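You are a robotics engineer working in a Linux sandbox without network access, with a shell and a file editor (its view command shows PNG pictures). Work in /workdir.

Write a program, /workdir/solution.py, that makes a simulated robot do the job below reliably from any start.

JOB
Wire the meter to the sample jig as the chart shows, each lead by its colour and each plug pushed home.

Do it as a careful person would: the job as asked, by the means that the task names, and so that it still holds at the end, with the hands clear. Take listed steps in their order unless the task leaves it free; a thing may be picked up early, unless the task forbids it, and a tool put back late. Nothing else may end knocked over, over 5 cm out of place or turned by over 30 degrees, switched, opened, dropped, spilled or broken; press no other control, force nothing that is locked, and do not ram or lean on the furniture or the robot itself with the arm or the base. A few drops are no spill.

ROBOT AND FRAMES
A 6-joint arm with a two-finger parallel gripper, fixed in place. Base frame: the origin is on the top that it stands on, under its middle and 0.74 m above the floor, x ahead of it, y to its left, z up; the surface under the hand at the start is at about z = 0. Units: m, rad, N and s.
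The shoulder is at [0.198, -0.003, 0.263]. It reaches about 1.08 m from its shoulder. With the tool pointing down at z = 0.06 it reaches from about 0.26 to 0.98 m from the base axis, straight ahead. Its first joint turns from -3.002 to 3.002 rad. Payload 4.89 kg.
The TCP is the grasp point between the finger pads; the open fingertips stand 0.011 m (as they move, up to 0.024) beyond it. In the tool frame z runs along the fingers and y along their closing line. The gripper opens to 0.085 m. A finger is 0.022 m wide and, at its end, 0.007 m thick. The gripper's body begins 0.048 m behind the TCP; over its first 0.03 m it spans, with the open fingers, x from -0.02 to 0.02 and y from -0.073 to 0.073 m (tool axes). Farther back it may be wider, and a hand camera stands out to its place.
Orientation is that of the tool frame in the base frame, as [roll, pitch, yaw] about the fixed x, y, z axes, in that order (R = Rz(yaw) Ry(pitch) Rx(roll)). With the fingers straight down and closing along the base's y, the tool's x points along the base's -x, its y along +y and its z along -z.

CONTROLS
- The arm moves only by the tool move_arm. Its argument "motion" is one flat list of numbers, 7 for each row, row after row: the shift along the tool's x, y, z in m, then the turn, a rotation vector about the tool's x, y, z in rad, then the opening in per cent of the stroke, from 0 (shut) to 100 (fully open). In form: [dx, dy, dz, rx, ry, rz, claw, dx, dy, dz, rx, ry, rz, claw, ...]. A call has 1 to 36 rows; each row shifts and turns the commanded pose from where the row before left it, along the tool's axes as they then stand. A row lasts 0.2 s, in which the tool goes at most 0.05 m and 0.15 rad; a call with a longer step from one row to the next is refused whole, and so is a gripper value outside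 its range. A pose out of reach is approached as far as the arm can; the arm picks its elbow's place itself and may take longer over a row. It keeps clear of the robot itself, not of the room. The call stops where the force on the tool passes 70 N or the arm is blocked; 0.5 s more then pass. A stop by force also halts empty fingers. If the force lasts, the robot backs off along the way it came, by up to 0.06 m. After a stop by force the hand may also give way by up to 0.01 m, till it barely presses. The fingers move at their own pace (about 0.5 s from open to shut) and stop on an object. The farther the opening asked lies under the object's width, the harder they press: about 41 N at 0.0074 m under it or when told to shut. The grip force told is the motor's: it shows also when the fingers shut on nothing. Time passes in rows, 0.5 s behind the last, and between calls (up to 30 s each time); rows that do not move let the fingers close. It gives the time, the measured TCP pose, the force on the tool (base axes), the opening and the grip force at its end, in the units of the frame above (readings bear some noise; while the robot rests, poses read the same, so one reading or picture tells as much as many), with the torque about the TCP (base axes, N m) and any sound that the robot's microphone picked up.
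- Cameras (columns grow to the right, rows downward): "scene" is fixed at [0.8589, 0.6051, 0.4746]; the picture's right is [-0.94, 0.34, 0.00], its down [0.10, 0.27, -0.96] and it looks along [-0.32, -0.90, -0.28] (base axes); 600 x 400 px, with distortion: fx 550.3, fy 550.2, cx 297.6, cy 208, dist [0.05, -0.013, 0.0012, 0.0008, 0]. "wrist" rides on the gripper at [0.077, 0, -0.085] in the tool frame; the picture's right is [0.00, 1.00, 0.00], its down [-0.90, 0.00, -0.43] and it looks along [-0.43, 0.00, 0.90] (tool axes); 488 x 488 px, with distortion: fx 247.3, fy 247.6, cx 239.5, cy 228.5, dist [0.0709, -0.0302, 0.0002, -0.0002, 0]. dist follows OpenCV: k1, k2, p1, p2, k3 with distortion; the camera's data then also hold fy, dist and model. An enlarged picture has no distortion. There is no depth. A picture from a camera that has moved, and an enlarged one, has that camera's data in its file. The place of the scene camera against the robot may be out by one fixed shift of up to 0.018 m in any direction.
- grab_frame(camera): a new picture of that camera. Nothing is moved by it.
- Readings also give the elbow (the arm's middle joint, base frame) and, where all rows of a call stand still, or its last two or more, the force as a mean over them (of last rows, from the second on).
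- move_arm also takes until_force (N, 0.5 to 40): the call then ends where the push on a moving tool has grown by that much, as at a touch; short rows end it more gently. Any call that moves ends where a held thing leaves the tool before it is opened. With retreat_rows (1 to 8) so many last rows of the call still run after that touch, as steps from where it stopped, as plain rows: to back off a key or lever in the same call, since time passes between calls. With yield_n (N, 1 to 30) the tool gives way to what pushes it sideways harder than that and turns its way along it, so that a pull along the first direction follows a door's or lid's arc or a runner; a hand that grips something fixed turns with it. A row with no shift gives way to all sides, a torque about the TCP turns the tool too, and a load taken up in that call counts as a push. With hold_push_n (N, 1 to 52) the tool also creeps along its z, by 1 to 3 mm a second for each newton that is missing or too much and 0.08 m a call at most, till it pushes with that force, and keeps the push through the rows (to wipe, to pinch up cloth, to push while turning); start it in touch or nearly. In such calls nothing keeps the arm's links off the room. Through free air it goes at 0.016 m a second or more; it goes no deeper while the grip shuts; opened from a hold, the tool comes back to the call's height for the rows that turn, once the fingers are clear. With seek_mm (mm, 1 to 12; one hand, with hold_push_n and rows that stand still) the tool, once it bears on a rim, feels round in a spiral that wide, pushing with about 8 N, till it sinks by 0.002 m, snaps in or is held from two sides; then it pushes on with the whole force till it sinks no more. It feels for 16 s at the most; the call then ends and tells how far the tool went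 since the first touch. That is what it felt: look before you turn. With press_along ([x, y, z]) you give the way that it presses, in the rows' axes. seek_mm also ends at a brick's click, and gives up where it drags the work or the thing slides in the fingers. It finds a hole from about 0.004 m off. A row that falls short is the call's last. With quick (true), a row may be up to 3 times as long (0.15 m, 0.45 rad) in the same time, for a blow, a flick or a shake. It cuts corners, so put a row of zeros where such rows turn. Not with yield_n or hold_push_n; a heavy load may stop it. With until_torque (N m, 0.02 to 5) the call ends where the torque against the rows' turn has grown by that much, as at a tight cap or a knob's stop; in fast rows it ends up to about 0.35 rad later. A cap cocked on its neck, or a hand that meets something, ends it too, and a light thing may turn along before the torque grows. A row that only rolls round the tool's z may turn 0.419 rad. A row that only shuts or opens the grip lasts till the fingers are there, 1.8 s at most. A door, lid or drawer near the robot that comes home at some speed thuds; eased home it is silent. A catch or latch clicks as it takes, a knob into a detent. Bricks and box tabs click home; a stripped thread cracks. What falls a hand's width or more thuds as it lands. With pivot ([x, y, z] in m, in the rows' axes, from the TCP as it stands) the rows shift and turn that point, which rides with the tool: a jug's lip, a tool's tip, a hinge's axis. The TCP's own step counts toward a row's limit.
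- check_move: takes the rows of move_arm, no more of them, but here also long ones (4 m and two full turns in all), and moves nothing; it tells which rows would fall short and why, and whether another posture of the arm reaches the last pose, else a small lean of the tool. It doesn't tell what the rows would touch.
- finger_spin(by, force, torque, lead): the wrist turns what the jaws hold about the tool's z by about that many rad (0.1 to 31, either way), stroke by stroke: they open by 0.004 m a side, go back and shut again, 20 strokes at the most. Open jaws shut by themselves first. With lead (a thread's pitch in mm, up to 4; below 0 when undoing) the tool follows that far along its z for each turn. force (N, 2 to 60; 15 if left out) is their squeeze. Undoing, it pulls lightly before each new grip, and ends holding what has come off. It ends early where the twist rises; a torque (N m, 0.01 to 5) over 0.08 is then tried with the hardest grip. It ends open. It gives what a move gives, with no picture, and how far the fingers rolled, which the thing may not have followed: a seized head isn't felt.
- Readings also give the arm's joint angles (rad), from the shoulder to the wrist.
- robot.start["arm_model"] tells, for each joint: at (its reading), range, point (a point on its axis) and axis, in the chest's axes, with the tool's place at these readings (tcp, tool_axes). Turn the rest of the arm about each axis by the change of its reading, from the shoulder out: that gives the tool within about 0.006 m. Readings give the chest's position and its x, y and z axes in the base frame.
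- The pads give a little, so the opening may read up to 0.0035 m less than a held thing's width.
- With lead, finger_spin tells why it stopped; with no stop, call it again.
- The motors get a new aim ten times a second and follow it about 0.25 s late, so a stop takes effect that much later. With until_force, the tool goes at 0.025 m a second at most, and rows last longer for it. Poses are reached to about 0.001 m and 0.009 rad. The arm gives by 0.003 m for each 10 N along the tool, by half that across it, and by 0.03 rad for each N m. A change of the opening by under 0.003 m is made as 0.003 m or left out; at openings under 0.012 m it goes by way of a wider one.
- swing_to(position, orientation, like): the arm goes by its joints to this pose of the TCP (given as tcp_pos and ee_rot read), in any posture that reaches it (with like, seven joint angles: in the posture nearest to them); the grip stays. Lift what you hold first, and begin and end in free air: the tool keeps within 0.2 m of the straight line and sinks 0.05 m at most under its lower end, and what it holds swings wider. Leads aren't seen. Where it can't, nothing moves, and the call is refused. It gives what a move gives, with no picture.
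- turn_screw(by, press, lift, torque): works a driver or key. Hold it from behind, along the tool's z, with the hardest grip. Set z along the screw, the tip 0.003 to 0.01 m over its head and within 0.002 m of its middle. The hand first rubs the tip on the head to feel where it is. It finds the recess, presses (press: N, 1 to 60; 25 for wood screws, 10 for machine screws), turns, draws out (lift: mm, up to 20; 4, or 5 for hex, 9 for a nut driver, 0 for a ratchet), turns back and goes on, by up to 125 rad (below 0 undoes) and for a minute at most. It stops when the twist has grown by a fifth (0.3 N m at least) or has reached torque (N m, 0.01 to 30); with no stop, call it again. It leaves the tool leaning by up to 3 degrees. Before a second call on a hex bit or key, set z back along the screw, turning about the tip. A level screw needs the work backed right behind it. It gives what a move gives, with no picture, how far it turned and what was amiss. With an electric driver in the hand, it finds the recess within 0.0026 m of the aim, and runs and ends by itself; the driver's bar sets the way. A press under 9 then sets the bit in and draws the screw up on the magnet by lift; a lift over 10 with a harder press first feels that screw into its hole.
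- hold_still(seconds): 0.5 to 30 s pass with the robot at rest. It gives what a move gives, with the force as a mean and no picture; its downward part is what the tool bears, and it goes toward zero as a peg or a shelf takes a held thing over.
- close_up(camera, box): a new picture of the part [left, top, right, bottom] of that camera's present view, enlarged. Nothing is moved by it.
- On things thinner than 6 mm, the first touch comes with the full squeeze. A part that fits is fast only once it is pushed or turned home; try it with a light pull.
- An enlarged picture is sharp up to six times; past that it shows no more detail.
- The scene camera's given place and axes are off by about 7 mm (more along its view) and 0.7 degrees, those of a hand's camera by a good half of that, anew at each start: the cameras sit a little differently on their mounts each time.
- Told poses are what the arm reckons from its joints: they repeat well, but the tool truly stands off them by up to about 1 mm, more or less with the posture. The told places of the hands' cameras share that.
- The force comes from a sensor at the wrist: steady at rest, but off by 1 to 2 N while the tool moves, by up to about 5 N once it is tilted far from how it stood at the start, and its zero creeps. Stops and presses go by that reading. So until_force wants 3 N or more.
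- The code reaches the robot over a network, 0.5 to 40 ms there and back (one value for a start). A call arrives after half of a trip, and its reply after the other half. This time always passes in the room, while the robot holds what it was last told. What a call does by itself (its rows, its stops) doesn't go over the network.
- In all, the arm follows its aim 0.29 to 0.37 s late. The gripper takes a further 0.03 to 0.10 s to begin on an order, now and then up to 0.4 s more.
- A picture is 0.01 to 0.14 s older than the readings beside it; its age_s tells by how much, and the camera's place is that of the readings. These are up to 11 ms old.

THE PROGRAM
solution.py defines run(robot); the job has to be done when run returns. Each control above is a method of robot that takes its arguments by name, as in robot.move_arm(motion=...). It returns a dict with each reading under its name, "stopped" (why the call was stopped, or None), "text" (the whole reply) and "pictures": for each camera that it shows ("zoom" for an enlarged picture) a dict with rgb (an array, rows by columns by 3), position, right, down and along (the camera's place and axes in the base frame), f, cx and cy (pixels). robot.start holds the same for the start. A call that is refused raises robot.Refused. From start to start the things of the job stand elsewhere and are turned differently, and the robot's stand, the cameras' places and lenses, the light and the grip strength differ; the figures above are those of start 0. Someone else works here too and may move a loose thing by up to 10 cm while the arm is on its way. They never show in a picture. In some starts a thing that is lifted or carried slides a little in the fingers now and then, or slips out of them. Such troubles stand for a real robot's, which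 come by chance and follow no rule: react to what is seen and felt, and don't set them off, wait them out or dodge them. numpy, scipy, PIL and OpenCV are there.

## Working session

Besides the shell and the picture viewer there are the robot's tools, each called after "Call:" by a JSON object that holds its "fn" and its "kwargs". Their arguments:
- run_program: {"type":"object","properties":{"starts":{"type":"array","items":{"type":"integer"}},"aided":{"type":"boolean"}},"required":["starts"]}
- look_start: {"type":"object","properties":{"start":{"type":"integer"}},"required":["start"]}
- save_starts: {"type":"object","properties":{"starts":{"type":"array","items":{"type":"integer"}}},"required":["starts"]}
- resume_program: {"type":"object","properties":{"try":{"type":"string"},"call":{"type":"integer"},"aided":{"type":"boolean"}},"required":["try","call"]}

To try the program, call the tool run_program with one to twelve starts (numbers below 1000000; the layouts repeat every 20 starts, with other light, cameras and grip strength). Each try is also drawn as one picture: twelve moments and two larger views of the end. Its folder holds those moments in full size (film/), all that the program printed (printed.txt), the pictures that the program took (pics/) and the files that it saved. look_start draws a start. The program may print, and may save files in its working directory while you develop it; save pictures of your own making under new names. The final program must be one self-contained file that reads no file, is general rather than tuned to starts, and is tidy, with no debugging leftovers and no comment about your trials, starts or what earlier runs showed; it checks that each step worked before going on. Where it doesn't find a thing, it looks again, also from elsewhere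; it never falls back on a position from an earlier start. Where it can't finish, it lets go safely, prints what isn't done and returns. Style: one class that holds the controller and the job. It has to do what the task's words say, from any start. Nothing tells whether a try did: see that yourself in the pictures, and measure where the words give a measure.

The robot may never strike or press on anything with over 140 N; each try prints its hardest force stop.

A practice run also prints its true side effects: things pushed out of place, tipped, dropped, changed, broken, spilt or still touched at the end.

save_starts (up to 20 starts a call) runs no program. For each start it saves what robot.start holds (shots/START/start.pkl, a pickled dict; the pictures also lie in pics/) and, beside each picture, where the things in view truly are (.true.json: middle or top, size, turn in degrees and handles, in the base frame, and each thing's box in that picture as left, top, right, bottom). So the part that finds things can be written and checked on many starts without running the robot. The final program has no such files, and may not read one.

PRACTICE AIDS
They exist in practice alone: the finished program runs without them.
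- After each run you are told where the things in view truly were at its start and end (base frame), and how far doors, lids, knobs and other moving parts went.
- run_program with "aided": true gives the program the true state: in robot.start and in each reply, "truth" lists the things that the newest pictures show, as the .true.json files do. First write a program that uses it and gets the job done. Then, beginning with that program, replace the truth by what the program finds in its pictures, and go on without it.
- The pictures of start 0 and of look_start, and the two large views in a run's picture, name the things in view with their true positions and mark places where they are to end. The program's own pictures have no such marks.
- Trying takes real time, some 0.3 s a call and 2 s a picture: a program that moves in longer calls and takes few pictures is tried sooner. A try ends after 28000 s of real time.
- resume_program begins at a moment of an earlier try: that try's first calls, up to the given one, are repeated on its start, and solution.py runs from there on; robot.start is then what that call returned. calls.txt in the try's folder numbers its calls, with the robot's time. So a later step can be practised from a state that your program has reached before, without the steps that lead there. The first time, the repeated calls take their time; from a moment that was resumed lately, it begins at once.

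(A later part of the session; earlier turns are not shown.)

Call:
{"fn": "run_program", "kwargs": {"starts": [20,21,22,24,26,27,28,31,32,36,38,39]}}

```text
start 20: the program ran to its end; ended at 831 s after 582 calls; force stops 0; side effects: none; picture: runs/021_start20/film.png
truly, at the start (base frame, m): red lead middle [0.548, -0.596, 0.003]; red plug middle [0.549, -0.864, 0.007], turned -9.0 degrees; red plug middle [0.546, -0.328, 0.007], turned -135.0 degrees; yellow lead middle [0.572, -0.501, 0.003]; yellow plug middle [0.573, -0.769, 0.006], turned 0.0 degrees; yellow plug middle [0.571, -0.233, 0.006], turned -179.0 degrees; blue lead middle [0.436, -0.404, 0.003]; blue plug middle [0.48, -0.659, 0.006], turned -7.0 degrees; blue plug middle [0.4, -0.144, 0.006], turned -172.0 degrees; black lead middle [0.454, -0.494, 0.004]; black plug middle [0.446, -0.759, 0.006], turned 180.0 degrees; black plug middle [0.461, -0.229, 0.006], turned 6.0 degrees; green lead middle [0.391, -0.533, 0.003]; green plug middle [0.401, -0.801, 0.007], turned -174.0 degrees; green plug middle [0.382, -0.265, 0.007], turned -3.0 degrees; wiring chart middle [0.066, -0.514, 0.133], turned 91.0 degrees
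truly, at the end (base frame, m): red lead middle [0.308, -0.568, 0.092]; red plug middle [0.33, -0.74, 0.062], turned -176.0 degrees; red plug middle [0.33, -0.44, 0.062], turned -64.0 degrees; yellow lead middle [0.351, -0.554, 0.084]; yellow plug middle [0.33, -0.695, 0.062], turned -146.0 degrees; yellow plug middle [0.33, -0.395, 0.062], turned 11.0 degrees; blue lead middle [0.266, -0.478, 0.102]; blue plug middle [0.33, -0.65, 0.062], turned -160.0 degrees; blue plug middle [0.33, -0.305, 0.062], turned -3.0 degrees; black lead middle [0.268, -0.426, 0.1]; black plug middle [0.33, -0.605, 0.062], turned -170.0 degrees; black plug middle [0.33, -0.26, 0.062], turned -44.0 degrees; green lead middle [0.355, -0.505, 0.071]; green plug middle [0.33, -0.56, 0.063], turned -179.0 degrees; green plug middle [0.33, -0.35, 0.062], turned -99.0 degrees
seated 10 real 1469 {'red': 0, 'yellow': 0, 'blue': 0, 'green': 0, 'black': 0}

start 21: the program ran to its end; ended at 686 s after 505 calls; force stops 0; side effects: none; picture: runs/021_start21/film.png
truly, at the start (base frame, m): red lead middle [0.607, -0.458, 0.003]; red plug middle [0.596, -0.726, 0.007], turned -11.0 degrees; red plug middle [0.619, -0.19, 0.007], turned -118.0 degrees; yellow lead middle [0.433, -0.557, 0.003]; yellow plug middle [0.431, -0.825, 0.006], turned -1.0 degrees; yellow plug middle [0.434, -0.289, 0.006], turned 179.0 degrees; blue lead middle [0.537, -0.452, 0.003]; blue plug middle [0.541, -0.72, 0.006], turned 0.0 degrees; blue plug middle [0.533, -0.184, 0.006], turned -179.0 degrees; black lead middle [0.444, -0.354, 0.003]; black plug middle [0.471, -0.621, 0.007], turned -164.0 degrees; black plug middle [0.415, -0.088, 0.007], turned -171.0 degrees; green lead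 middle [0.479, -0.457, 0.003]; green plug middle [0.498, -0.724, 0.007], turned -172.0 degrees; green plug middle [0.458, -0.19, 0.007], turned -116.0 degrees; wiring chart middle [0.126, -0.354, 0.133], turned 92.0 degrees
truly, at the end (base frame, m): red lead middle [0.348, -0.565, 0.097]; red plug middle [0.38, -0.69, 0.062], turned -131.0 degrees; red plug middle [0.38, -0.39, 0.062], turned 0.0 degrees; yellow lead middle [0.409, -0.496, 0.07]; yellow plug middle [0.38, -0.645, 0.062], turned 177.0 degrees; yellow plug middle [0.38, -0.345, 0.062], turned -9.0 degrees; blue lead middle [0.369, -0.414, 0.085]; blue plug middle [0.38, -0.6, 0.062], turned 176.0 degrees; blue plug middle [0.38, -0.255, 0.062], turned -59.0 degrees; black lead middle [0.334, -0.393, 0.148]; black plug middle [0.38, -0.555, 0.062], turned -124.0 degrees; black plug middle [0.38, -0.21, 0.062], turned 1.0 degrees; green lead middle [0.39, -0.448, 0.081]; green plug middle [0.38, -0.51, 0.062], turned -129.0 degrees; green plug middle [0.38, -0.3, 0.062], turned 5.0 degrees
seated 10 real 1239 {'red': 0, 'yellow': 0, 'blue': 0, 'green': 0, 'black': 0}

start 22: the program ran to its end; ended at 819 s after 572 calls; force stops 0; side effects: none; picture: runs/021_start22/film.png
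truly, at the start (base frame, m): red lead middle [0.574, -0.362, 0.003]; red plug middle [0.613, -0.612, 0.006], turned 166.0 degrees; red plug middle [0.522, -0.109, 0.006], turned -1.0 degrees; yellow lead middle [0.567, -0.462, 0.004]; yellow plug middle [0.568, -0.727, 0.006], turned -180.0 degrees; yellow plug middle [0.572, -0.199, 0.006], turned 12.0 degrees; blue lead middle [0.624, -0.506, 0.002]; blue plug middle [0.587, -0.761, 0.006], turned -173.0 degrees; blue plug middle [0.612, -0.272, 0.006], turned 41.0 degrees; black lead middle [0.464, -0.549, 0.003]; black plug middle [0.434, -0.815, 0.007], turned -24.0 degrees; black plug middle [0.494, -0.283, 0.007], turned 178.0 degrees; green lead middle [0.442, -0.401, 0.003]; green plug middle [0.479, -0.664, 0.007], turned -164.0 degrees; green plug middle [0.428, -0.134, 0.006], turned 2.0 degrees; wiring chart middle [0.084, -0.481, 0.133], turned 83.0 degrees
truly, at the end (base frame, m): red lead middle [0.397, -0.522, 0.061]; red plug middle [0.38, -0.69, 0.063], turned 146.0 degrees; red plug middle [0.38, -0.39, 0.062], turned 3.0 degrees; yellow lead middle [0.309, -0.514, 0.094]; yellow plug middle [0.38, -0.645, 0.062], turned -114.0 degrees; yellow plug middle [0.38, -0.345, 0.062], turned -9.0 degrees; blue lead middle [0.396, -0.46, 0.081]; blue plug middle [0.38, -0.6, 0.062], turned -161.0 degrees; blue plug middle [0.38, -0.255, 0.062], turned -113.0 degrees; black lead middle [0.386, -0.414, 0.089]; black plug middle [0.38, -0.555, 0.062], turned -179.0 degrees; black plug middle [0.38, -0.21, 0.062], turned -135.0 degrees; green lead middle [0.412, -0.419, 0.076]; green plug middle [0.38, -0.51, 0.062], turned -44.0 degrees; green plug middle [0.38, -0.3, 0.062], turned 172.0 degrees
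seated 10 real 1778 {'red': 0, 'yellow': 0, 'blue': 0, 'green': 3, 'black': 0}

start 24: the program ran to its end; ended at 883 s after 613 calls; force stops 0; side effects: none; picture: runs/021_start24/film.png
truly, at the start (base frame, m): red lead middle [0.559, -0.532, 0.003]; red plug middle [0.542, -0.799, 0.007], turned -12.0 degrees; red plug middle [0.575, -0.264, 0.007], turned -119.0 degrees; yellow lead middle [0.396, -0.395, 0.026]; yellow plug middle [0.434, -0.637, 0.006], turned 31.0 degrees; yellow plug middle [0.435, -0.143, 0.006], turned -2.0 degrees; blue lead middle [0.404, -0.549, 0.004]; blue plug middle [0.373, -0.81, 0.006], turned -7.0 degrees; blue plug middle [0.52, -0.321, 0.007], turned 132.0 degrees; black lead middle [0.456, -0.472, 0.004]; black plug middle [0.457, -0.738, 0.006], turned 5.0 degrees; black plug middle [0.465, -0.205, 0.006], turned 179.0 degrees; green lead middle [0.443, -0.585, 0.003]; green plug middle [0.487, -0.849, 0.007], turned -163.0 degrees; green plug middle [0.395, -0.322, 0.007], turned -170.0 degrees; wiring chart middle [0.037, -0.607, 0.133], turned 101.0 degrees
truly, at the end (base frame, m): red lead middle [0.262, -0.604, 0.103]; red plug middle [0.33, -0.74, 0.062], turned -130.0 degrees; red plug middle [0.33, -0.44, 0.062], turned 1.0 degrees; yellow lead middle [0.321, -0.507, 0.072]; yellow plug middle [0.33, -0.695, 0.062], turned -72.0 degrees; yellow plug middle [0.33, -0.395, 0.062], turned -10.0 degrees; blue lead middle [0.313, -0.484, 0.09]; blue plug middle [0.33, -0.65, 0.062], turned -170.0 degrees; blue plug middle [0.33, -0.305, 0.062], turned -13.0 degrees; black lead middle [0.32, -0.452, 0.123]; black plug middle [0.33, -0.605, 0.062], turned -135.0 degrees; black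 plug middle [0.33, -0.26, 0.062], turned 4.0 degrees; green lead middle [0.353, -0.51, 0.074]; green plug middle [0.33, -0.56, 0.062], turned -179.0 degrees; green plug middle [0.33, -0.35, 0.062], turned -59.0 degrees
seated 10 real 1524 {'red': 0, 'yellow': 0, 'blue': 0, 'green': 0, 'black': 0}

start 26: the program ran to its end; ended at 1076 s after 746 calls; force stops 0; side effects: none; picture: runs/021_start26/film.png
truly, at the start (base frame, m): red lead middle [0.592, -0.413, 0.003]; red plug middle [0.588, -0.681, 0.007], turned -13.0 degrees; red plug middle [0.596, -0.145, 0.007], turned -100.0 degrees; yellow lead middle [0.577, -0.328, 0.003]; yellow plug middle [0.566, -0.596, 0.006], turned -3.0 degrees; yellow plug middle [0.587, -0.06, 0.006], turned 178.0 degrees; blue lead middle [0.538, -0.306, 0.003]; blue plug middle [0.551, -0.573, 0.006], turned 5.0 degrees; blue plug middle [0.538, -0.038, 0.006], turned 180.0 degrees; black lead middle [0.503, -0.331, 0.003]; black plug middle [0.501, -0.594, 0.007], turned 6.0 degrees; black plug middle [0.506, -0.067, 0.007], turned -177.0 degrees; green lead middle [0.508, -0.439, 0.004]; green plug middle [0.55, -0.702, 0.006], turned 13.0 degrees; green plug middle [0.46, -0.179, 0.006], turned -178.0 degrees; wiring chart middle [0.06, -0.469, 0.133], turned 94.0 degrees
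truly, at the end (base frame, m): red lead middle [0.363, -0.483, 0.11]; red plug middle [0.38, -0.59, 0.062], turned -49.0 degrees; red plug middle [0.38, -0.29, 0.062], turned -6.0 degrees; yellow lead middle [0.419, -0.406, 0.058]; yellow plug middle [0.38, -0.545, 0.062], turned -158.0 degrees; yellow plug middle [0.38, -0.245, 0.062], turned 10.0 degrees; blue lead middle [0.389, -0.344, 0.118]; blue plug middle [0.38, -0.5, 0.062], turned -120.0 degrees; blue plug middle [0.38, -0.155, 0.062], turned -1.0 degrees; black lead middle [0.391, -0.277, 0.086]; black plug middle [0.38, -0.455, 0.062], turned 178.0 degrees; black plug middle [0.38, -0.11, 0.062], turned -44.0 degrees; green lead middle [0.408, -0.355, 0.07]; green plug middle [0.38, -0.41, 0.062], turned -179.0 degrees; green plug middle [0.38, -0.2, 0.062], turned -13.0 degrees
seated 10 real 2212 {'red': 1, 'yellow': 0, 'blue': 0, 'green': 0, 'black': 0}

start 27: the program ran to its end; ended at 802 s after 579 calls; force stops 0; side effects: none; picture: runs/021_start27/film.png
truly, at the start (base frame, m): red lead middle [0.51, -0.405, 0.003]; red plug middle [0.511, -0.673, 0.007], turned -8.0 degrees; red plug middle [0.51, -0.137, 0.007], turned -115.0 degrees; yellow lead middle [0.456, -0.452, 0.003]; yellow plug middle [0.457, -0.72, 0.006], turned 0.0 degrees; yellow plug middle [0.453, -0.184, 0.006], turned -179.0 degrees; blue lead middle [0.34, -0.343, 0.003]; blue plug middle [0.335, -0.611, 0.006], turned -2.0 degrees; blue plug middle [0.344, -0.075, 0.006], turned 180.0 degrees; black lead middle [0.39, -0.469, 0.003]; black plug middle [0.395, -0.737, 0.007], turned -172.0 degrees; black plug middle [0.384, -0.201, 0.007], turned -176.0 degrees; green lead middle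 [0.372, -0.554, 0.003]; green plug middle [0.39, -0.821, 0.007], turned -173.0 degrees; green plug middle [0.353, -0.286, 0.007], turned -35.0 degrees; wiring chart middle [-0.031, -0.478, 0.133], turned 96.0 degrees
truly, at the end (base frame, m): red lead middle [0.208, -0.545, 0.094]; red plug middle [0.28, -0.69, 0.062], turned -156.0 degrees; red plug middle [0.28, -0.39, 0.062], turned 0.0 degrees; yellow lead middle [0.205, -0.503, 0.092]; yellow plug middle [0.28, -0.645, 0.062], turned -138.0 degrees; yellow plug middle [0.28, -0.345, 0.062], turned 8.0 degrees; blue lead middle [0.271, -0.425, 0.117]; blue plug middle [0.28, -0.6, 0.062], turned 172.0 degrees; blue plug middle [0.28, -0.255, 0.062], turned 9.0 degrees; black lead middle [0.268, -0.397, 0.093]; black plug middle [0.28, -0.555, 0.062], turned -116.0 degrees; black plug middle [0.28, -0.21, 0.062], turned -3.0 degrees; green lead middle [0.302, -0.462, 0.073]; green plug middle [0.28, -0.51, 0.062], turned -178.0 degrees; green plug middle [0.28, -0.3, 0.062], turned -63.0 degrees
seated 10 real 1539 {'red': 0, 'yellow': 0, 'blue': 0, 'green': 0, 'black': 0}

start 28: the program ran to its end; ended at 822 s after 579 calls; force stops 0; side effects: none; picture: runs/021_start28/film.png
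truly, at the start (base frame, m): red lead middle [0.507, -0.527, 0.003]; red plug middle [0.499, -0.795, 0.007], turned -10.0 degrees; red plug middle [0.515, -0.259, 0.007], turned -117.0 degrees; yellow lead middle [0.462, -0.474, 0.003]; yellow plug middle [0.462, -0.742, 0.006], turned -1.0 degrees; yellow plug middle [0.462, -0.206, 0.006], turned -179.0 degrees; blue lead middle [0.399, -0.412, 0.003]; blue plug middle [0.406, -0.68, 0.006], turned 1.0 degrees; blue plug middle [0.392, -0.144, 0.006], turned -178.0 degrees; black lead middle [0.358, -0.578, 0.003]; black plug middle [0.344, -0.841, 0.007], turned 8.0 degrees; black plug middle [0.383, -0.314, 0.007], turned 177.0 degrees; green lead middle [0.348, -0.48, 0.004]; green plug middle [0.38, -0.742, 0.006], turned -163.0 degrees; green plug middle [0.356, -0.214, 0.006], turned 2.0 degrees; wiring chart middle [-0.029, -0.547, 0.133], turned 86.0 degrees
truly, at the end (base frame, m): red lead middle [0.21, -0.601, 0.129]; red plug middle [0.28, -0.74, 0.062], turned -134.0 degrees; red plug middle [0.28, -0.44, 0.063], turned -13.0 degrees; yellow lead middle [0.205, -0.553, 0.121]; yellow plug middle [0.28, -0.695, 0.062], turned -153.0 degrees; yellow plug middle [0.28, -0.395, 0.062], turned 3.0 degrees; blue lead middle [0.261, -0.492, 0.091]; blue plug middle [0.28, -0.65, 0.062], turned -115.0 degrees; blue plug middle [0.28, -0.305, 0.062], turned 2.0 degrees; black lead middle [0.289, -0.455, 0.089]; black plug middle [0.28, -0.605, 0.062], turned 177.0 degrees; black plug middle [0.28, -0.26, 0.062], turned 65.0 degrees; green lead middle [0.285, -0.496, 0.084]; green plug middle [0.28, -0.56, 0.062], turned -121.0 degrees; green plug middle [0.28, -0.35, 0.062], turned -1.0 degrees
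seated 10 real 1576 {'red': 0, 'yellow': 0, 'blue': 0, 'green': 0, 'black': 0}

start 31: the program ran to its end; ended at 805 s after 586 calls; force stops 0; side effects: none; picture: runs/021_start31/film.png
truly, at the start (base frame, m): red lead middle [0.502, -0.448, 0.003]; red plug middle [0.491, -0.715, 0.007], turned -25.0 degrees; red plug middle [0.513, -0.18, 0.007], turned -68.0 degrees; yellow lead middle [0.514, -0.6, 0.003]; yellow plug middle [0.503, -0.868, 0.006], turned -3.0 degrees; yellow plug middle [0.525, -0.332, 0.006], turned 178.0 degrees; blue lead middle [0.455, -0.522, 0.003]; blue plug middle [0.475, -0.789, 0.006], turned 4.0 degrees; blue plug middle [0.435, -0.255, 0.006], turned -175.0 degrees; black lead middle [0.388, -0.495, 0.003]; black plug middle [0.39, -0.763, 0.007], turned -173.0 degrees; black plug middle [0.385, -0.227, 0.007], turned -176.0 degrees; green lead middle [0.346, -0.572, 0.003]; green plug middle [0.353, -0.84, 0.007], turned -175.0 degrees; green plug middle [0.338, -0.304, 0.007], turned -34.0 degrees
truly, at the end (base frame, m): red lead middle [0.305, -0.585, 0.062]; red plug middle [0.28, -0.74, 0.062], turned 148.0 degrees; red plug middle [0.28, -0.44, 0.062], turned 0.0 degrees; yellow lead middle [0.27, -0.527, 0.082]; yellow plug middle [0.28, -0.695, 0.062], turned 169.0 degrees; yellow plug middle [0.28, -0.395, 0.062], turned -17.0 degrees; blue lead middle [0.221, -0.468, 0.135]; blue plug middle [0.28, -0.65, 0.062], turned 173.0 degrees; blue plug middle [0.28, -0.305, 0.062], turned -48.0 degrees; black lead middle [0.231, -0.429, 0.097]; black plug middle [0.28, -0.605, 0.062], turned 179.0 degrees; black plug middle [0.28, -0.26, 0.062], turned -7.0 degrees; green lead middle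 [0.293, -0.517, 0.096]; green plug middle [0.28, -0.56, 0.062], turned -179.0 degrees; green plug middle [0.28, -0.35, 0.062], turned -43.0 degrees
seated 10 real 1430 {'red': 0, 'yellow': 0, 'blue': 0, 'green': 0, 'black': 0}

start 32: the program ran to its end; ended at 831 s after 590 calls; force stops 0; side effects: none; picture: runs/021_start32/film.png
truly, at the start (base frame, m): red lead middle [0.529, -0.534, 0.003]; red plug middle [0.508, -0.801, 0.007], turned -18.0 degrees; red plug middle [0.551, -0.267, 0.007], turned -84.0 degrees; yellow lead middle [0.522, -0.414, 0.003]; yellow plug middle [0.514, -0.681, 0.006], turned -3.0 degrees; yellow plug middle [0.53, -0.146, 0.006], turned 179.0 degrees; blue lead middle [0.481, -0.417, 0.003]; blue plug middle [0.469, -0.685, 0.006], turned -3.0 degrees; blue plug middle [0.493, -0.15, 0.006], turned 178.0 degrees; black lead middle [0.448, -0.549, 0.005]; black plug middle [0.416, -0.784, 0.006], turned 26.0 degrees; black plug middle [0.425, -0.328, 0.006], turned -138.0 degrees; green lead middle [0.417, -0.472, 0.003]; green plug middle [0.436, -0.739, 0.007], turned 180.0 degrees; green plug middle [0.398, -0.204, 0.007], turned 0.0 degrees; wiring chart middle [0.059, -0.559, 0.133], turned 93.0 degrees
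truly, at the end (base frame, m): red lead middle [0.264, -0.554, 0.1]; red plug middle [0.33, -0.69, 0.062], turned -116.0 degrees; red plug middle [0.33, -0.39, 0.062], turned 2.0 degrees; yellow lead middle [0.344, -0.493, 0.057]; yellow plug middle [0.33, -0.645, 0.062], turned -179.0 degrees; yellow plug middle [0.33, -0.345, 0.062], turned 11.0 degrees; blue lead middle [0.312, -0.44, 0.086]; blue plug middle [0.33, -0.6, 0.062], turned -134.0 degrees; blue plug middle [0.33, -0.255, 0.062], turned 10.0 degrees; black lead middle [0.374, -0.376, 0.147]; black plug middle [0.33, -0.555, 0.062], turned 9.0 degrees; black plug middle [0.33, -0.21, 0.062], turned 104.0 degrees; green lead middle [0.338, -0.424, 0.066]; green plug middle [0.33, -0.51, 0.062], turned -177.0 degrees; green plug middle [0.33, -0.3, 0.062], turned 106.0 degrees
seated 10 real 1518 {'red': 0, 'yellow': 0, 'blue': 0, 'green': 0, 'black': 0}

start 36: the program ran to its end; ended at 725 s after 535 calls; force stops 0; side effects: none; picture: runs/021_start36/film.png
truly, at the start (base frame, m): red lead middle [0.613, -0.476, 0.003]; red plug middle [0.605, -0.744, 0.007], turned -10.0 degrees; red plug middle [0.62, -0.208, 0.007], turned -117.0 degrees; yellow lead middle [0.511, -0.342, 0.004]; yellow plug middle [0.555, -0.605, 0.006], turned 6.0 degrees; yellow plug middle [0.477, -0.078, 0.006], turned -172.0 degrees; blue lead middle [0.433, -0.358, 0.003]; blue plug middle [0.432, -0.626, 0.006], turned -1.0 degrees; blue plug middle [0.433, -0.09, 0.006], turned -179.0 degrees; black lead middle [0.517, -0.422, 0.003]; black plug middle [0.507, -0.68, 0.007], turned -171.0 degrees; black plug middle [0.532, -0.171, 0.007], turned 20.0 degrees; green lead middle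 [0.468, -0.556, 0.003]; green plug middle [0.489, -0.823, 0.007], turned -172.0 degrees; green plug middle [0.447, -0.289, 0.007], turned -4.0 degrees; wiring chart middle [0.017, -0.438, 0.133], turned 90.0 degrees
truly, at the end (base frame, m): red lead middle [0.31, -0.554, 0.094]; red plug middle [0.38, -0.69, 0.062], turned -128.0 degrees; red plug middle [0.38, -0.39, 0.062], turned 0.0 degrees; yellow lead middle [0.375, -0.46, 0.085]; yellow plug middle [0.38, -0.645, 0.062], turned -9.0 degrees; yellow plug middle [0.38, -0.345, 0.062], turned -4.0 degrees; blue lead middle [0.383, -0.403, 0.1]; blue plug middle [0.38, -0.6, 0.062], turned 105.0 degrees; blue plug middle [0.38, -0.255, 0.062], turned 1.0 degrees; black lead middle [0.376, -0.375, 0.096]; black plug middle [0.38, -0.555, 0.062], turned -177.0 degrees; black plug middle [0.38, -0.21, 0.062], turned -46.0 degrees; green lead middle [0.402, -0.46, 0.076]; green plug middle [0.38, -0.51, 0.062], turned -177.0 degrees; green plug middle [0.38, -0.3, 0.062], turned -56.0 degrees
seated 10 real 1275 {'red': 0, 'yellow': 0, 'blue': 0, 'green': 0, 'black': 0}

start 38: the program ran to its end; ended at 749 s after 545 calls; force stops 0; side effects: none; picture: runs/021_start38/film.png
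truly, at the start (base frame, m): red lead middle [0.502, -0.58, 0.003]; red plug middle [0.454, -0.841, 0.006], turned 2.0 degrees; red plug middle [0.523, -0.316, 0.006], turned -174.0 degrees; yellow lead middle [0.553, -0.473, 0.003]; yellow plug middle [0.56, -0.741, 0.006], turned 1.0 degrees; yellow plug middle [0.545, -0.205, 0.006], turned -176.0 degrees; blue lead middle [0.487, -0.498, 0.004]; blue plug middle [0.516, -0.762, 0.006], turned -171.0 degrees; blue plug middle [0.487, -0.232, 0.006], turned 2.0 degrees; black lead middle [0.406, -0.414, 0.004]; black plug middle [0.424, -0.68, 0.006], turned -3.0 degrees; black plug middle [0.391, -0.148, 0.006], turned -175.0 degrees; green lead middle [0.419, -0.538, 0.003]; green plug middle [0.392, -0.796, 0.007], turned -170.0 degrees; green plug middle [0.418, -0.284, 0.006], turned 22.0 degrees
truly, at the end (base frame, m): red lead middle [0.337, -0.605, 0.092]; red plug middle [0.33, -0.74, 0.062], turned -98.0 degrees; red plug middle [0.33, -0.44, 0.062], turned -1.0 degrees; yellow lead middle [0.262, -0.563, 0.095]; yellow plug middle [0.33, -0.695, 0.062], turned -155.0 degrees; yellow plug middle [0.33, -0.395, 0.062], turned 9.0 degrees; blue lead middle [0.354, -0.472, 0.077]; blue plug middle [0.33, -0.65, 0.062], turned -176.0 degrees; blue plug middle [0.33, -0.305, 0.062], turned -63.0 degrees; black lead middle [0.267, -0.441, 0.107]; black plug middle [0.33, -0.605, 0.062], turned -124.0 degrees; black plug middle [0.33, -0.26, 0.062], turned 8.0 degrees; green lead middle [0.348, -0.491, 0.081]; green plug middle [0.33, -0.56, 0.062], turned -117.0 degrees; green plug middle [0.33, -0.35, 0.062], turned 3.0 degrees
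seated 10 real 1452 {'red': 0, 'yellow': 0, 'blue': 0, 'green': 0, 'black': 0}

start 39: the program ran to its end; ended at 808 s after 559 calls; force stops 0; side effects: none; picture: runs/021_start39/film.png
truly, at the start (base frame, m): red lead middle [0.718, 0.082, 0.003]; red plug middle [0.913, -0.102, 0.007], turned 39.0 degrees; red plug middle [0.522, 0.265, 0.007], turned -69.0 degrees; yellow lead middle [0.776, -0.044, 0.003]; yellow plug middle [0.975, -0.223, 0.006], turned 48.0 degrees; yellow plug middle [0.576, 0.135, 0.006], turned -131.0 degrees; blue lead middle [0.703, -0.013, 0.003]; blue plug middle [0.892, -0.203, 0.006], turned 45.0 degrees; blue plug middle [0.513, 0.176, 0.006], turned -134.0 degrees; black lead middle [0.694, -0.071, 0.003]; black plug middle [0.882, -0.262, 0.007], turned -129.0 degrees; black plug middle [0.505, 0.119, 0.007], turned -132.0 degrees; green lead middle [0.595, -0.05, 0.003]; green plug middle [0.782, -0.242, 0.007], turned -135.0 degrees; green plug middle [0.407, 0.141, 0.007], turned 39.0 degrees; wiring chart middle [0.389, -0.309, 0.133], turned 132.0 degrees
truly, at the end (base frame, m): red lead middle [0.605, -0.239, 0.126]; red plug middle [0.756, -0.29, 0.062], turned -108.0 degrees; red plug middle [0.544, -0.078, 0.062], turned 42.0 degrees; yellow lead middle [0.609, -0.135, 0.084]; yellow plug middle [0.725, -0.258, 0.062], turned -141.0 degrees; yellow plug middle [0.513, -0.046, 0.062], turned 12.0 degrees; blue lead middle [0.557, -0.103, 0.087]; blue plug middle [0.693, -0.226, 0.062], turned -141.0 degrees; blue plug middle [0.449, 0.018, 0.062], turned -11.0 degrees; black lead middle [0.534, -0.093, 0.082]; black plug middle [0.661, -0.194, 0.062], turned -135.0 degrees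; black plug middle [0.417, 0.049, 0.062], turned 95.0 degrees; green lead middle [0.574, -0.091, 0.077]; green plug middle [0.629, -0.162, 0.062], turned -139.0 degrees; green plug middle [0.481, -0.014, 0.062], turned 157.0 degrees
seated 10 real 1414 {'red': 0, 'yellow': 0, 'blue': 0, 'green': 0, 'black': 0}
```

```bash
cd /workdir && cp -r src src_021 && for s in 20 21 22 24 26 27 28 31 32 36 38 39; do echo "== $s"; grep -E "Setback|!!|Stopped|pull|draw_out|press 50|Not fully" runs/021_start$s/log.txt | cut -c1-200; echo "enter:" $(grep " enter " runs/021_start$s/log.txt | awk '{print $4}'); echo "stand:" $(grep " press " runs/021_start$s/log.txt | awk '{print $8}');  echo "final:" $(grep " final " runs/021_start$s/log.txt | sed 's/.*final //; s/\[.* \([-0-9.]*\) *\]/\1/' | awk '{print substr($1,1,3) ":" $3 "/" $4}'); echo "sweeps:" $(grep " ring " runs/021_start$s/log.txt | grep -vc None) "shifts:" $(grep -c "> shift_plug" runs/021_start$s/log.txt); done
```

```text
== 20
  106 #75 press 50 0.0068 -0.6 47.7 -0.4 [2.7, -2.5, 2.6] True
  177 #125 press 50 0.0072 -0.1 48.3 0.0 [4.2, -1.9, 2.6] True
  243 #170 press 50 0.0068 -0.3 38.6 -0.5 [7.8, -2.1, 2.3] True
  317 #221 press 50 0.0072 -0.0 51.4 0.0 [3.0, -2.2, 3.0] True
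  380 #263 press 50 0.0072 -0.2 49.4 -0.2 [1.0, -2.5, 2.9] True
  441 #308 press 50 0.0068 -0.2 49.4 0.0 [4.1, -1.7, 4.5] True
  505 #353 press 50 0.0072 -0.3 48.4 -0.2 [2.1, -1.7, 1.9] True
  706 #493 press 50 0.0076 -0.2 48.0 -0.2 [-1.5, -1.0, 2.9] True
  808 #564 press 50 0.0076 -0.7 49.7 -0.2 [-0.1, 2.1, 6.0] True
enter: 12.3 8.1 7.8 15.3 9.1 8.6 10.2 8.6 11.3 9.1
stand: 2.7 -0.4 3.9 0.0 8.2 -0.5 2.0 0.0 2.4 -0.2 3.6 0.0 2.3 -0.2 1.0 2.4 -0.2 2.6 -0.2
final: red:0.1/0.6 yel:0.3/0.59 blu:0.4/0.52 bla:3.9/0.12 gre:0.7/0.67 red:-0.3/0.45 yel:-0.1/0.55 blu:-0.1/0.6 bla:-0.7/0.34 gre:0.3/0.61
sweeps: 2 shifts: 3
== 21
  666 #487 press 50 0.0071 0.6 50.1 1.0 [1.9, 0.0, 1.6] True
enter: 12.4 12.0 9.0 8.8 9.5 10.6 11.5 9.8 10.4 9.8
stand: 1.1 0.9 1.0 0.9 1.2 1.0 1.2 1.2 0.8 1.4 1.0
final: red:0.9/0.64 yel:0.9/0.57 blu:0.8/0.63 bla:-0.2/0.36 gre:0.6/0.61 red:4.9/0.35 yel:0.7/0.56 blu:0.7/0.62 bla:0.2/0.47 gre:0.6/0.63
sweeps: 0 shifts: 1
== 22
  420 #297 press 50 0.0067 -1.1 47.6 -0.9 [3.0, 0.1, 4.2] True
  614 #432 Setback: the green plug wasn't seen from near.
  635 #449 Setback: the green plug wasn't seen from near.
  658 #463 Setback: the green plug wasn't seen from near.
  671 #470 !! ['heard: thud']
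enter: 10.1 11.4 12.8 13.5 10.4 10.0 14.5 12.2 9.4 11.0
stand: -0.1 -0.7 0.9 -0.8 -0.6 2.2 -0.9 -0.8 -0.1 -0.6 0.3
final: red:0.2/0.61 yel:0.45/ blu:0.2/0.56 bla:-0.3/0.35 gre:0.2/0.64 red:0.2/0.49 yel:0.4/0.5 blu:0.5/0.6 bla:-0.1/0.42 gre:0.6/0.63
sweeps: 3 shifts: 1
== 24
  254 #186 !! ['stopped in row 3: the held thing left the tool; the commanded pose is now the measured one']
  286 #205 > pull_cord (yellow([-142   72    6] h-170 p0), grip(c1.05 [-12  81  25] o11.5)) 
enter: 11.1 12.6 7.9 10.3 9.8 8.7 10.9 10.8 9.4 8.4
stand: 1.1 1.1 1.0 1.1 0.9 1.2 0.4 1.4 1.0 1.0
final: red:0.9/0.64 yel:0.63/ blu:0.9/0.64 bla:-0.2/0.37 gre:0.9/0.61 red:0.3/0.36 yel:-0.8/0.37 blu:0.9/0.63 bla:0.3/0.47 gre:0.5/0.65
sweeps: 1 shifts: 4
== 26
  143 #102 press 50 0.0069 -0.0 46.6 0.3 [3.6, -1.4, 3.3] True
  178 #128 !! ['stopped in row 3: the held thing left the tool; the commanded pose is now the measured one']
  212 #147 > pull_cord (green([185  70   6] h-5 p0), grip(c1.36 [16 82 25] o11.5)) 
  296 #199 press 50 0.0073 -0.5 48.5 -0.5 [0.3, -0.7, 4.6] True
  358 #243 press 50 0.0076 0.3 47.4 0.2 [-5.4, -0.7, 3.9] True
  482 #330 press 50 0.0056 0.3 39.2 0.5 [17.9, -1.6, 4.0] False
  488 #335 pull 0.0129 [-1.5, -0.8, -2.1] -0.0008998884559802134
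  489 #336 pull 0.0129 [-2.3, -1.3, 3.7] 0.0048516109847638045
  490 #337 pull 0.0129 [-2.3, -1.6, 3.2] 0.008851595539536336
  492 #338 pull 0.0129 [-2.0, -1.5, 3.4] 0.014151595539536335
  532 #365 press 50 0.0076 -0.4 46.2 -0.4 [-2.0, -1.6, 4.2] True
  631 #436 press 50 0.0063 -0.3 45.8 -0.2 [3.1, -2.2, 3.8] True
  709 #487 press 50 0.0063 -0.6 50.2 -0.1 [6.2, -1.4, 4.1] True
  857 #589 Setback: the red plug didn't go in.
  930 #638 press 50 0.0063 -0.4 45.3 -0.3 [2.2, -3.5, 4.4] True
  994 #683 press 50 0.0069 -0.8 46.2 -0.3 [3.1, -1.0, 6.0] True
 1055 #728 press 50 0.0069 -0.5 45.9 0.0 [3.6, -2.9, 5.1] True
enter: 9.3 11.5 11.4 12.5 10.6 11.3 10.3 11.4 -4.0 2.6 4.0 4.7 10.0 10.2 11.0
stand: 4.6 0.3 1.8 -0.5 3.1 0.2 0.7 6.1 0.5 3.5 -0.4 4.5 -0.2 2.0 -0.1 4.5 -0.3 3.7 -0.3 3.9 0.0
final: red:0.9/0.62 yel:0.9/0.58 blu:1.4/0.62 bla:0.3/0.53 gre:0.8/0.66 red:0.8/0.55 yel:0.2/0.52 blu:0.5/0.63 bla:0.1/0.53 gre:0.1/0.53
sweeps: 4 shifts: 3
== 27
enter: 10.5 9.5 12.1 8.4 14.5 10.6 9.4 10.2 10.3 -0.6 7.7
stand: 0.3 0.2 -0.0 0.4 0.4 0.7 0.4 0.4 0.6 0.9
final: red:0.62/ yel:0.9/0.57 blu:0.9/0.63 bla:0.7/0.35 gre:0.9/0.62 red:0.8/0.4 yel:1.2/0.44 blu:0.5/0.62 bla:0.45/ gre:0.8/0.62
sweeps: 1 shifts: 3
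== 28
  173 #125 press 50 0.0 -5.1 31.4 -4.4 [27.8, -1.1, 4.5] False
  180 #130 pull 0.0127 [0.1, -0.6, -1.0] -0.0026892072764757025
  181 #131 pull 0.0127 [0.0, -0.8, -0.9] 0.0011107927235242954
  182 #132 pull 0.0127 [0.2, -0.8, -1.1] 0.005310792723524291
  184 #133 pull 0.0127 [-0.1, -0.7, -1.2] 0.011410792723524299
  226 #160 press 50 0.0127 -27.0 21.8 -27.0 [0.1, -0.7, 2.9] True
  358 #254 press 50 0.0041 0.5 34.9 1.2 [19.7, -2.2, 2.4] False
  365 #259 pull 0.0127 [-0.4, -1.1, -1.7] -0.003937790374901523
  366 #260 pull 0.0127 [-0.3, -1.1, -1.4] 0.0007622096250984728
  368 #261 pull 0.0127 [0.0, -0.9, -1.6] 0.004462209625098468
  369 #262 pull 0.0127 [0.3, -1.2, -1.3] 0.010662209625098465
enter: 10.4 5.4 16.5 10.9 5.1 15.6 11.0 9.5 10.8 8.9 13.0 11.8
stand: 0.4 7.3 -4.4 -7.1 -27.0 0.3 8.0 1.2 -10.7 -0.3 -0.1 -0.5 -0.7 -0.6 -0.6
final: red:0.4/0.57 yel:0.4/0.55 blu:0.5/0.59 bla:-0.1/0.34 gre:1.5/0.43 red:1.2/0.34 yel:0.2/0.42 blu:0.1/0.59 bla:0.1/0.38 gre:0.1/0.59
sweeps: 6 shifts: 0
== 31
  162 #117 press 50 0.0072 -0.3 49.7 -0.0 [7.3, 3.1, 1.3] True
  233 #168 press 50 0.0068 -0.8 48.0 -0.4 [7.9, 0.3, 2.5] True
  304 #219 press 50 0.0068 -0.3 46.6 -0.3 [8.5, 2.0, 4.6] True
  457 #330 press 50 0.0072 -0.3 48.3 -0.2 [8.1, -0.8, 3.4] True
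  519 #375 press 50 0.0068 -0.6 49.5 -0.6 [7.1, 0.3, 3.6] True
  579 #420 press 50 0.0072 -0.6 48.8 -0.5 [7.5, 2.8, 3.8] True
  690 #497 press 50 0.0068 -0.6 49.8 -0.7 [7.7, 3.8, 4.1] True
  784 #568 press 50 0.0068 -0.2 49.2 -0.2 [6.8, -0.1, 3.4] True
enter: 11.9 15.8 8.9 8.9 10.4 9.4 11.3 10.6 10.4 9.6
stand: 0.8 2.9 -0.0 1.8 -0.4 2.0 -0.3 0.4 2.5 -0.2 1.5 -0.6 1.7 -0.5 2.2 -0.7 2.4 -0.2
final: red:0.2/0.64 yel:0.1/0.46 blu:0.2/0.62 bla:-0.8/0.32 gre:0.9/0.53 red:0.4/0.63 yel:0.7/0.58 blu:0.61/ bla:0.4/0.43 gre:1.1/0.62
sweeps: 3 shifts: 3
== 32
  475 #347 !! ['stopped in row 3: the held thing left the tool; the commanded pose is now the measured one']
  662 #478 > pull_cord (black([194  57   6] h-9 p0), grip(c1.41 [19 84 25] o11.5)) 
  755 #535 !! ['heard: thud']
enter: 11.8 11.5 13.7 8.9 11.6 9.5 11.1 10.6 12.8 10.8
stand: -0.8 -0.6 -0.8 -0.6 -0.5 -0.6 -0.7 -0.9 -0.1 -0.3
final: red:0.6/0.61 yel:0.5/0.56 blu:0.8/0.55 bla:-0.1/0.41 gre:0.6/0.6 red:0.5/0.52 yel:0.52/ blu:0.4/0.59 bla:-0.3/0.39 gre:0.4/0.63
sweeps: 2 shifts: 3
== 36
enter: 10.4 8.5 9.4 10.1 11.8 12.5 9.3 9.9 10.0 9.2
stand: 0.3 0.3 0.5 0.3 0.5 0.4 0.3 0.1 0.1 0.2
final: red:0.5/0.63 yel:0.6/0.58 blu:0.5/0.61 bla:0.2/0.33 gre:0.2/0.63 red:0.7/0.5 yel:1.3/0.41 blu:0.8/0.6 bla:0.3/0.47 gre:0.1/0.5
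sweeps: 1 shifts: 2
== 38
enter: 11.3 9.7 11.6 12.9 10.3 15.5 12.1 10.9 10.1 -0.8 -0.1 7.2
stand: -0.3 -0.4 -0.1 -0.4 -0.2 -0.1 -0.4 -0.2 -0.2 0.0
final: red:0.4/0.63 yel:0.7/0.55 blu:0.9/0.46 bla:0.8/0.44 gre:1.2/0.51 red:0.6/0.56 yel:0.3/0.47 blu:0.8/0.65 bla:0.2/0.49 gre:0.5/0.66
sweeps: 3 shifts: 1
== 39
enter: 11.0 11.0 10.9 12.0 8.8 15.9 9.1 10.6 8.3 9.5
stand: 0.9 1.1 0.9 -0.1 0.9 0.5 1.0 0.4 0.4 0.6
final: red:1.1/0.65 yel:0.8/0.61 blu:0.6/0.65 bla:-0.1/0.48 gre:0.6/0.68 red:1.1/0.37 yel:0.2/0.47 blu:0.4/0.66 bla:-0.1/0.53 gre:0.5/0.68
sweeps: 5 shifts: 2
```

```bash
cd /workdir && awk '$1>=115 && $1<=410' runs/021_start28/log.txt | cut -c1-190; echo; awk '$1>=440 && $1<=535 || $1>=720 && $1<=935' runs/021_start26/log.txt | cut -c1-190
```

```text
  115 #87 survey {'red': (2, 0), 'yel': (1, 0), 'blu': (2, 1), 'bla': (2, 1), 'gre': (2, 1)}
  115 #87 next_plug (yellow([-258  197    6] h155 p0), 1) 
  123 #93 measure yellow([-258  198    6] h156 p0) m0.64
  123 #93 > plug_in (yellow([-258  198    6] h156 p0), grip(c0.00 [-232  186   27] o19.5)) {'socket': 1}
  135 #99 take 0.0127 
  135 #99 in_hand held(yellow f=[-10.5   0.   33.3] tilt=54.8) 
  140 #103 sight_held held(yellow f=[-9.7 -0.3 34.2] tilt=52.8) m0.72
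  143 #106 sight_held held(yellow f=[-10.3  -0.4  33.3] tilt=57.1) m0.72
  143 #107 ring 1 [ 0.1 -1. ]
  159 #116 enter 5.4 [0.5 0.5 0. ] False
  164 #120 touch 0.0097 9.3 [0.2, -0.6, 1.6]
  169 #123 press 32 0.0048 6.9 29.5 7.3 [8.3, -0.9, 2.2] False
  173 #125 press 50 0.0 -5.1 31.4 -4.4 [27.8, -1.1, 4.5] False
  178 #129 in_hand held(yellow f=[-27.8  -0.   36.8] tilt=52.7) 
  180 #130 pull 0.0127 [0.1, -0.6, -1.0] -0.0026892072764757025
  181 #131 pull 0.0127 [0.0, -0.8, -0.9] 0.0011107927235242954
  182 #132 pull 0.0127 [0.2, -0.8, -1.1] 0.005310792723524291
  184 #133 pull 0.0127 [-0.1, -0.7, -1.2] 0.011410792723524299
  190 #138 sight_held held(yellow f=[-25.2   0.1  37.7] tilt=59.6) m0.70
  193 #141 sight_held held(yellow f=[-25.1   0.2  35.9] tilt=63.1) m0.72
  193 #142 ring 1 None
  212 #151 enter 16.5 [0.3 0.2 0. ] False
  217 #155 touch 0.0127 3.3 [-0.3, 0.8, 5.5]
  222 #158 press 32 0.0127 -7.1 19.5 -7.1 [-0.6, -3.0, 2.8] False
  226 #160 press 50 0.0127 -27.0 21.8 -27.0 [0.1, -0.7, 2.9] True
  241 #173 survey {'red': (2, 0), 'blu': (2, 0), 'bla': (2, 1), 'gre': (2, 0)}
  241 #173 next_plug (red([250 235   6] h0 p0), 5) 
  248 #179 measure red([253 236   6] h1 p0) m0.68
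  248 #179 > plug_in (red([253 236   6] h1 p0), grip(c0.00 [225 235  27] o19.5)) {'socket': 5}
  259 #185 take 0.0127 
  259 #185 in_hand held(red f=[-11.2   0.   33.4] tilt=54.9) 
  265 #189 sight_held held(red f=[-9.8 -0.3 34.9] tilt=53.2) m0.73
  268 #192 sight_held held(red f=[-9.7 -0.6 34.1] tilt=54.8) m0.73
  268 #193 ring 5 None
  274 #196 enter 10.9 [0.6 0.5 0. ] False
  279 #200 touch 0.0092 4.2 [-0.2, -0.9, -0.9]
  284 #203 press 32 0.006 0.4 26.4 0.3 [10.3, -3.1, 4.0] True
  300 #216 survey {'red': (1, 0), 'blu': (2, 1), 'bla': (2, 1), 'gre': (2, 1)}
  300 #216 next_plug (red([-303  236    6] h140 p0), 0) 
  308 #222 measure red([-302  234    6] h140 p0) m0.70
  308 #222 > plug_in (red([-302  234    6] h140 p0), grip(c0.00 [-280  216   27] o19.5)) {'socket': 0}
  319 #228 take 0.0127 
  319 #228 in_hand held(red f=[-11.2   0.   33.4] tilt=54.8) 
  325 #232 sight_held held(red f=[-10.5  -0.3  34.4] tilt=53.0) m0.73
  328 #235 sight_held held(red f=[-10.8  -0.4  32.7] tilt=57.7) m0.72
  328 #236 ring 0 [ 0.1 -1. ]
  344 #245 enter 5.1 [0.5 0.4 0. ] False
  350 #249 touch 0.0097 9.7 [0.2, -1.6, 4.3]
  355 #252 press 32 0.0043 7.6 31.2 8.0 [7.7, -0.6, 4.1] False
  358 #254 press 50 0.0041 0.5 34.9 1.2 [19.7, -2.2, 2.4] False
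  363 #258 in_hand held(red f=[-27.1   0.   36.7] tilt=53.0) 
  365 #259 pull 0.0127 [-0.4, -1.1, -1.7] -0.003937790374901523
  366 #260 pull 0.0127 [-0.3, -1.1, -1.4] 0.0007622096250984728
  368 #261 pull 0.0127 [0.0, -0.9, -1.6] 0.004462209625098468
  369 #262 pull 0.0127 [0.3, -1.2, -1.3] 0.010662209625098465
  376 #267 sight_held held(red f=[-25.3   0.2  37.2] tilt=56.9) m0.70
  379 #270 sight_held held(red f=[-24.8   0.   36.3] tilt=58.3) m0.68
  379 #271 ring 0 [ 0.1 -1. ]
  397 #280 enter 15.6 [0.3 0.3 0. ] False
  403 #284 touch 0.0127 1.0 [-0.2, -0.2, 8.5]
  407 #287 press 32 0.0127 -10.7 20.3 -10.7 [-0.6, -0.5, 4.7] True

  441 #304 measure yellow([302 209   6] h2 p0) m0.68
  441 #304 > plug_in (yellow([302 209   6] h2 p0), grip(c0.00 [274 208  27] o19.5)) {'socket': 6}
  453 #310 take 0.0129 
  453 #310 in_hand held(yellow f=[-11.6   0.   32.5] tilt=55.1) 
  459 #314 sight_held held(yellow f=[-10.9  -0.3  33.7] tilt=54.0) m0.73
  462 #317 sight_held held(yellow f=[-11.1  -0.2  33.6] tilt=55.1) m0.72
  462 #318 ring 6 None
  468 #321 enter 10.6 [0.4 0.7 0. ] False
  473 #325 touch 0.0092 9.8 [-2.4, -1.1, 3.6]
  478 #328 press 32 0.0056 6.0 28.7 6.1 [3.6, -1.6, 3.3] False
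  482 #330 press 50 0.0056 0.3 39.2 0.5 [17.9, -1.6, 4.0] False
  486 #334 in_hand held(yellow f=[-30.5   0.   38.7] tilt=53.9) 
  488 #335 pull 0.0129 [-1.5, -0.8, -2.1] -0.0008998884559802134
  489 #336 pull 0.0129 [-2.3, -1.3, 3.7] 0.0048516109847638045
  490 #337 pull 0.0129 [-2.3, -1.6, 3.2] 0.008851595539536336
  492 #338 pull 0.0129 [-2.0, -1.5, 3.4] 0.014151595539536335
  498 #343 sight_held held(yellow f=[-29.3  -0.1  38.3] tilt=55.0) m0.64
  501 #346 sight_held held(yellow f=[-28.8  -0.2  37.8] tilt=56.0) m0.59
  501 #347 ring 6 [-0.1 -1. ]
  519 #356 enter 11.3 [0.5 0.8 0. ] False
  523 #360 touch 0.0092 8.1 [-1.5, -2.0, 3.7]
  528 #363 press 32 0.0073 3.8 23.1 3.5 [0.0, -0.9, 3.5] False
  532 #365 press 50 0.0076 -0.4 46.2 -0.4 [-2.0, -1.6, 4.2] True
  724 #500 survey {'red': (1, 0), 'blu': (2, 0)}
  724 #500 next_plug (red([-324  216    6] h145 p0), 0) 
  731 #506 measure red([-322  215    6] h143 p0) m0.71
  731 #506 > plug_in (red([-322  215    6] h143 p0), grip(c0.00 [-299  198   27] o19.5)) {'socket': 0}
  743 #512 take 0.0129 
  743 #512 in_hand held(red f=[-10.8   0.   32.3] tilt=55.1) 
  748 #516 sight_held held(red f=[-12.   -0.5  32.6] tilt=50.9) m0.67
  751 #519 sight_held held(red f=[-12.3  -0.6  33.1] tilt=51.9) m0.68
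  751 #520 ring 0 [-0.1 -1. ]
  765 #529 enter -4.0 [0.2 0.2 0. ] False
  771 #534 sight_held held(red f=[-14.5  -0.2  29.3] tilt=59.9) m0.67
  775 #537 sight_held held(red f=[-15.2  -0.1  29.3] tilt=62.0) m0.69
  775 #538 ring 0 None
  790 #547 enter 2.6 [0.1 0.2 0. ] False
  797 #552 sight_held held(red f=[-14.9  -0.7  30. ] tilt=61.0) m0.69
  800 #555 sight_held held(red f=[-15.5  -0.4  30.2] tilt=62.0) m0.69
  800 #556 ring 0 None
  816 #565 enter 4.0 [-0.2  0.2  0. ] False
  824 #570 sight_held held(red f=[-15.5  -0.6  30.4] tilt=61.5) m0.70
  827 #573 sight_held held(red f=[-15.8  -0.4  30.8] tilt=62.1) m0.70
  827 #574 ring 0 None
  843 #583 enter 4.7 [0.1 0.3 0. ] False
  847 #585 free_place red([-240  135    6] h-180 p0) 
  847 #585 > lay_down (held(red f=[-15.5  -0.6  30.4] tilt=61.5), red([-240  135    6] h-180 p0)) 
  857 #589 Setback: the red plug didn't go in.
  871 #600 survey {'red': (1, 0), 'blu': (2, 0)}
  871 #600 next_plug (red([-240  146    6] h160 p0), 0) 
  880 #606 measure red([-243  147    6] h159 p0) m0.71
  880 #606 > plug_in (red([-243  147    6] h159 p0), grip(c0.46 [-216  137   27] o21.6)) {'socket': 0}
  891 #612 take 0.0129 
  891 #612 in_hand held(red f=[-11.   0.  32.] tilt=55.1) 
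  897 #616 sight_held held(red f=[-10.7  -0.5  32.5] tilt=52.2) m0.74
  900 #619 sight_held held(red f=[-10.7  -0.4  32.3] tilt=53.2) m0.74
  900 #620 ring 0 [-0.1 -1. ]
  916 #629 enter 10.0 [0.1 0.3 0. ] False
  921 #633 touch 0.0092 8.9 [-1.6, -1.6, 4.2]
  927 #636 press 32 0.0063 4.4 32.1 4.5 [-0.6, -2.7, 4.8] True
  930 #638 press 50 0.0063 -0.4 45.3 -0.3 [2.2, -3.5, 4.4] True
```

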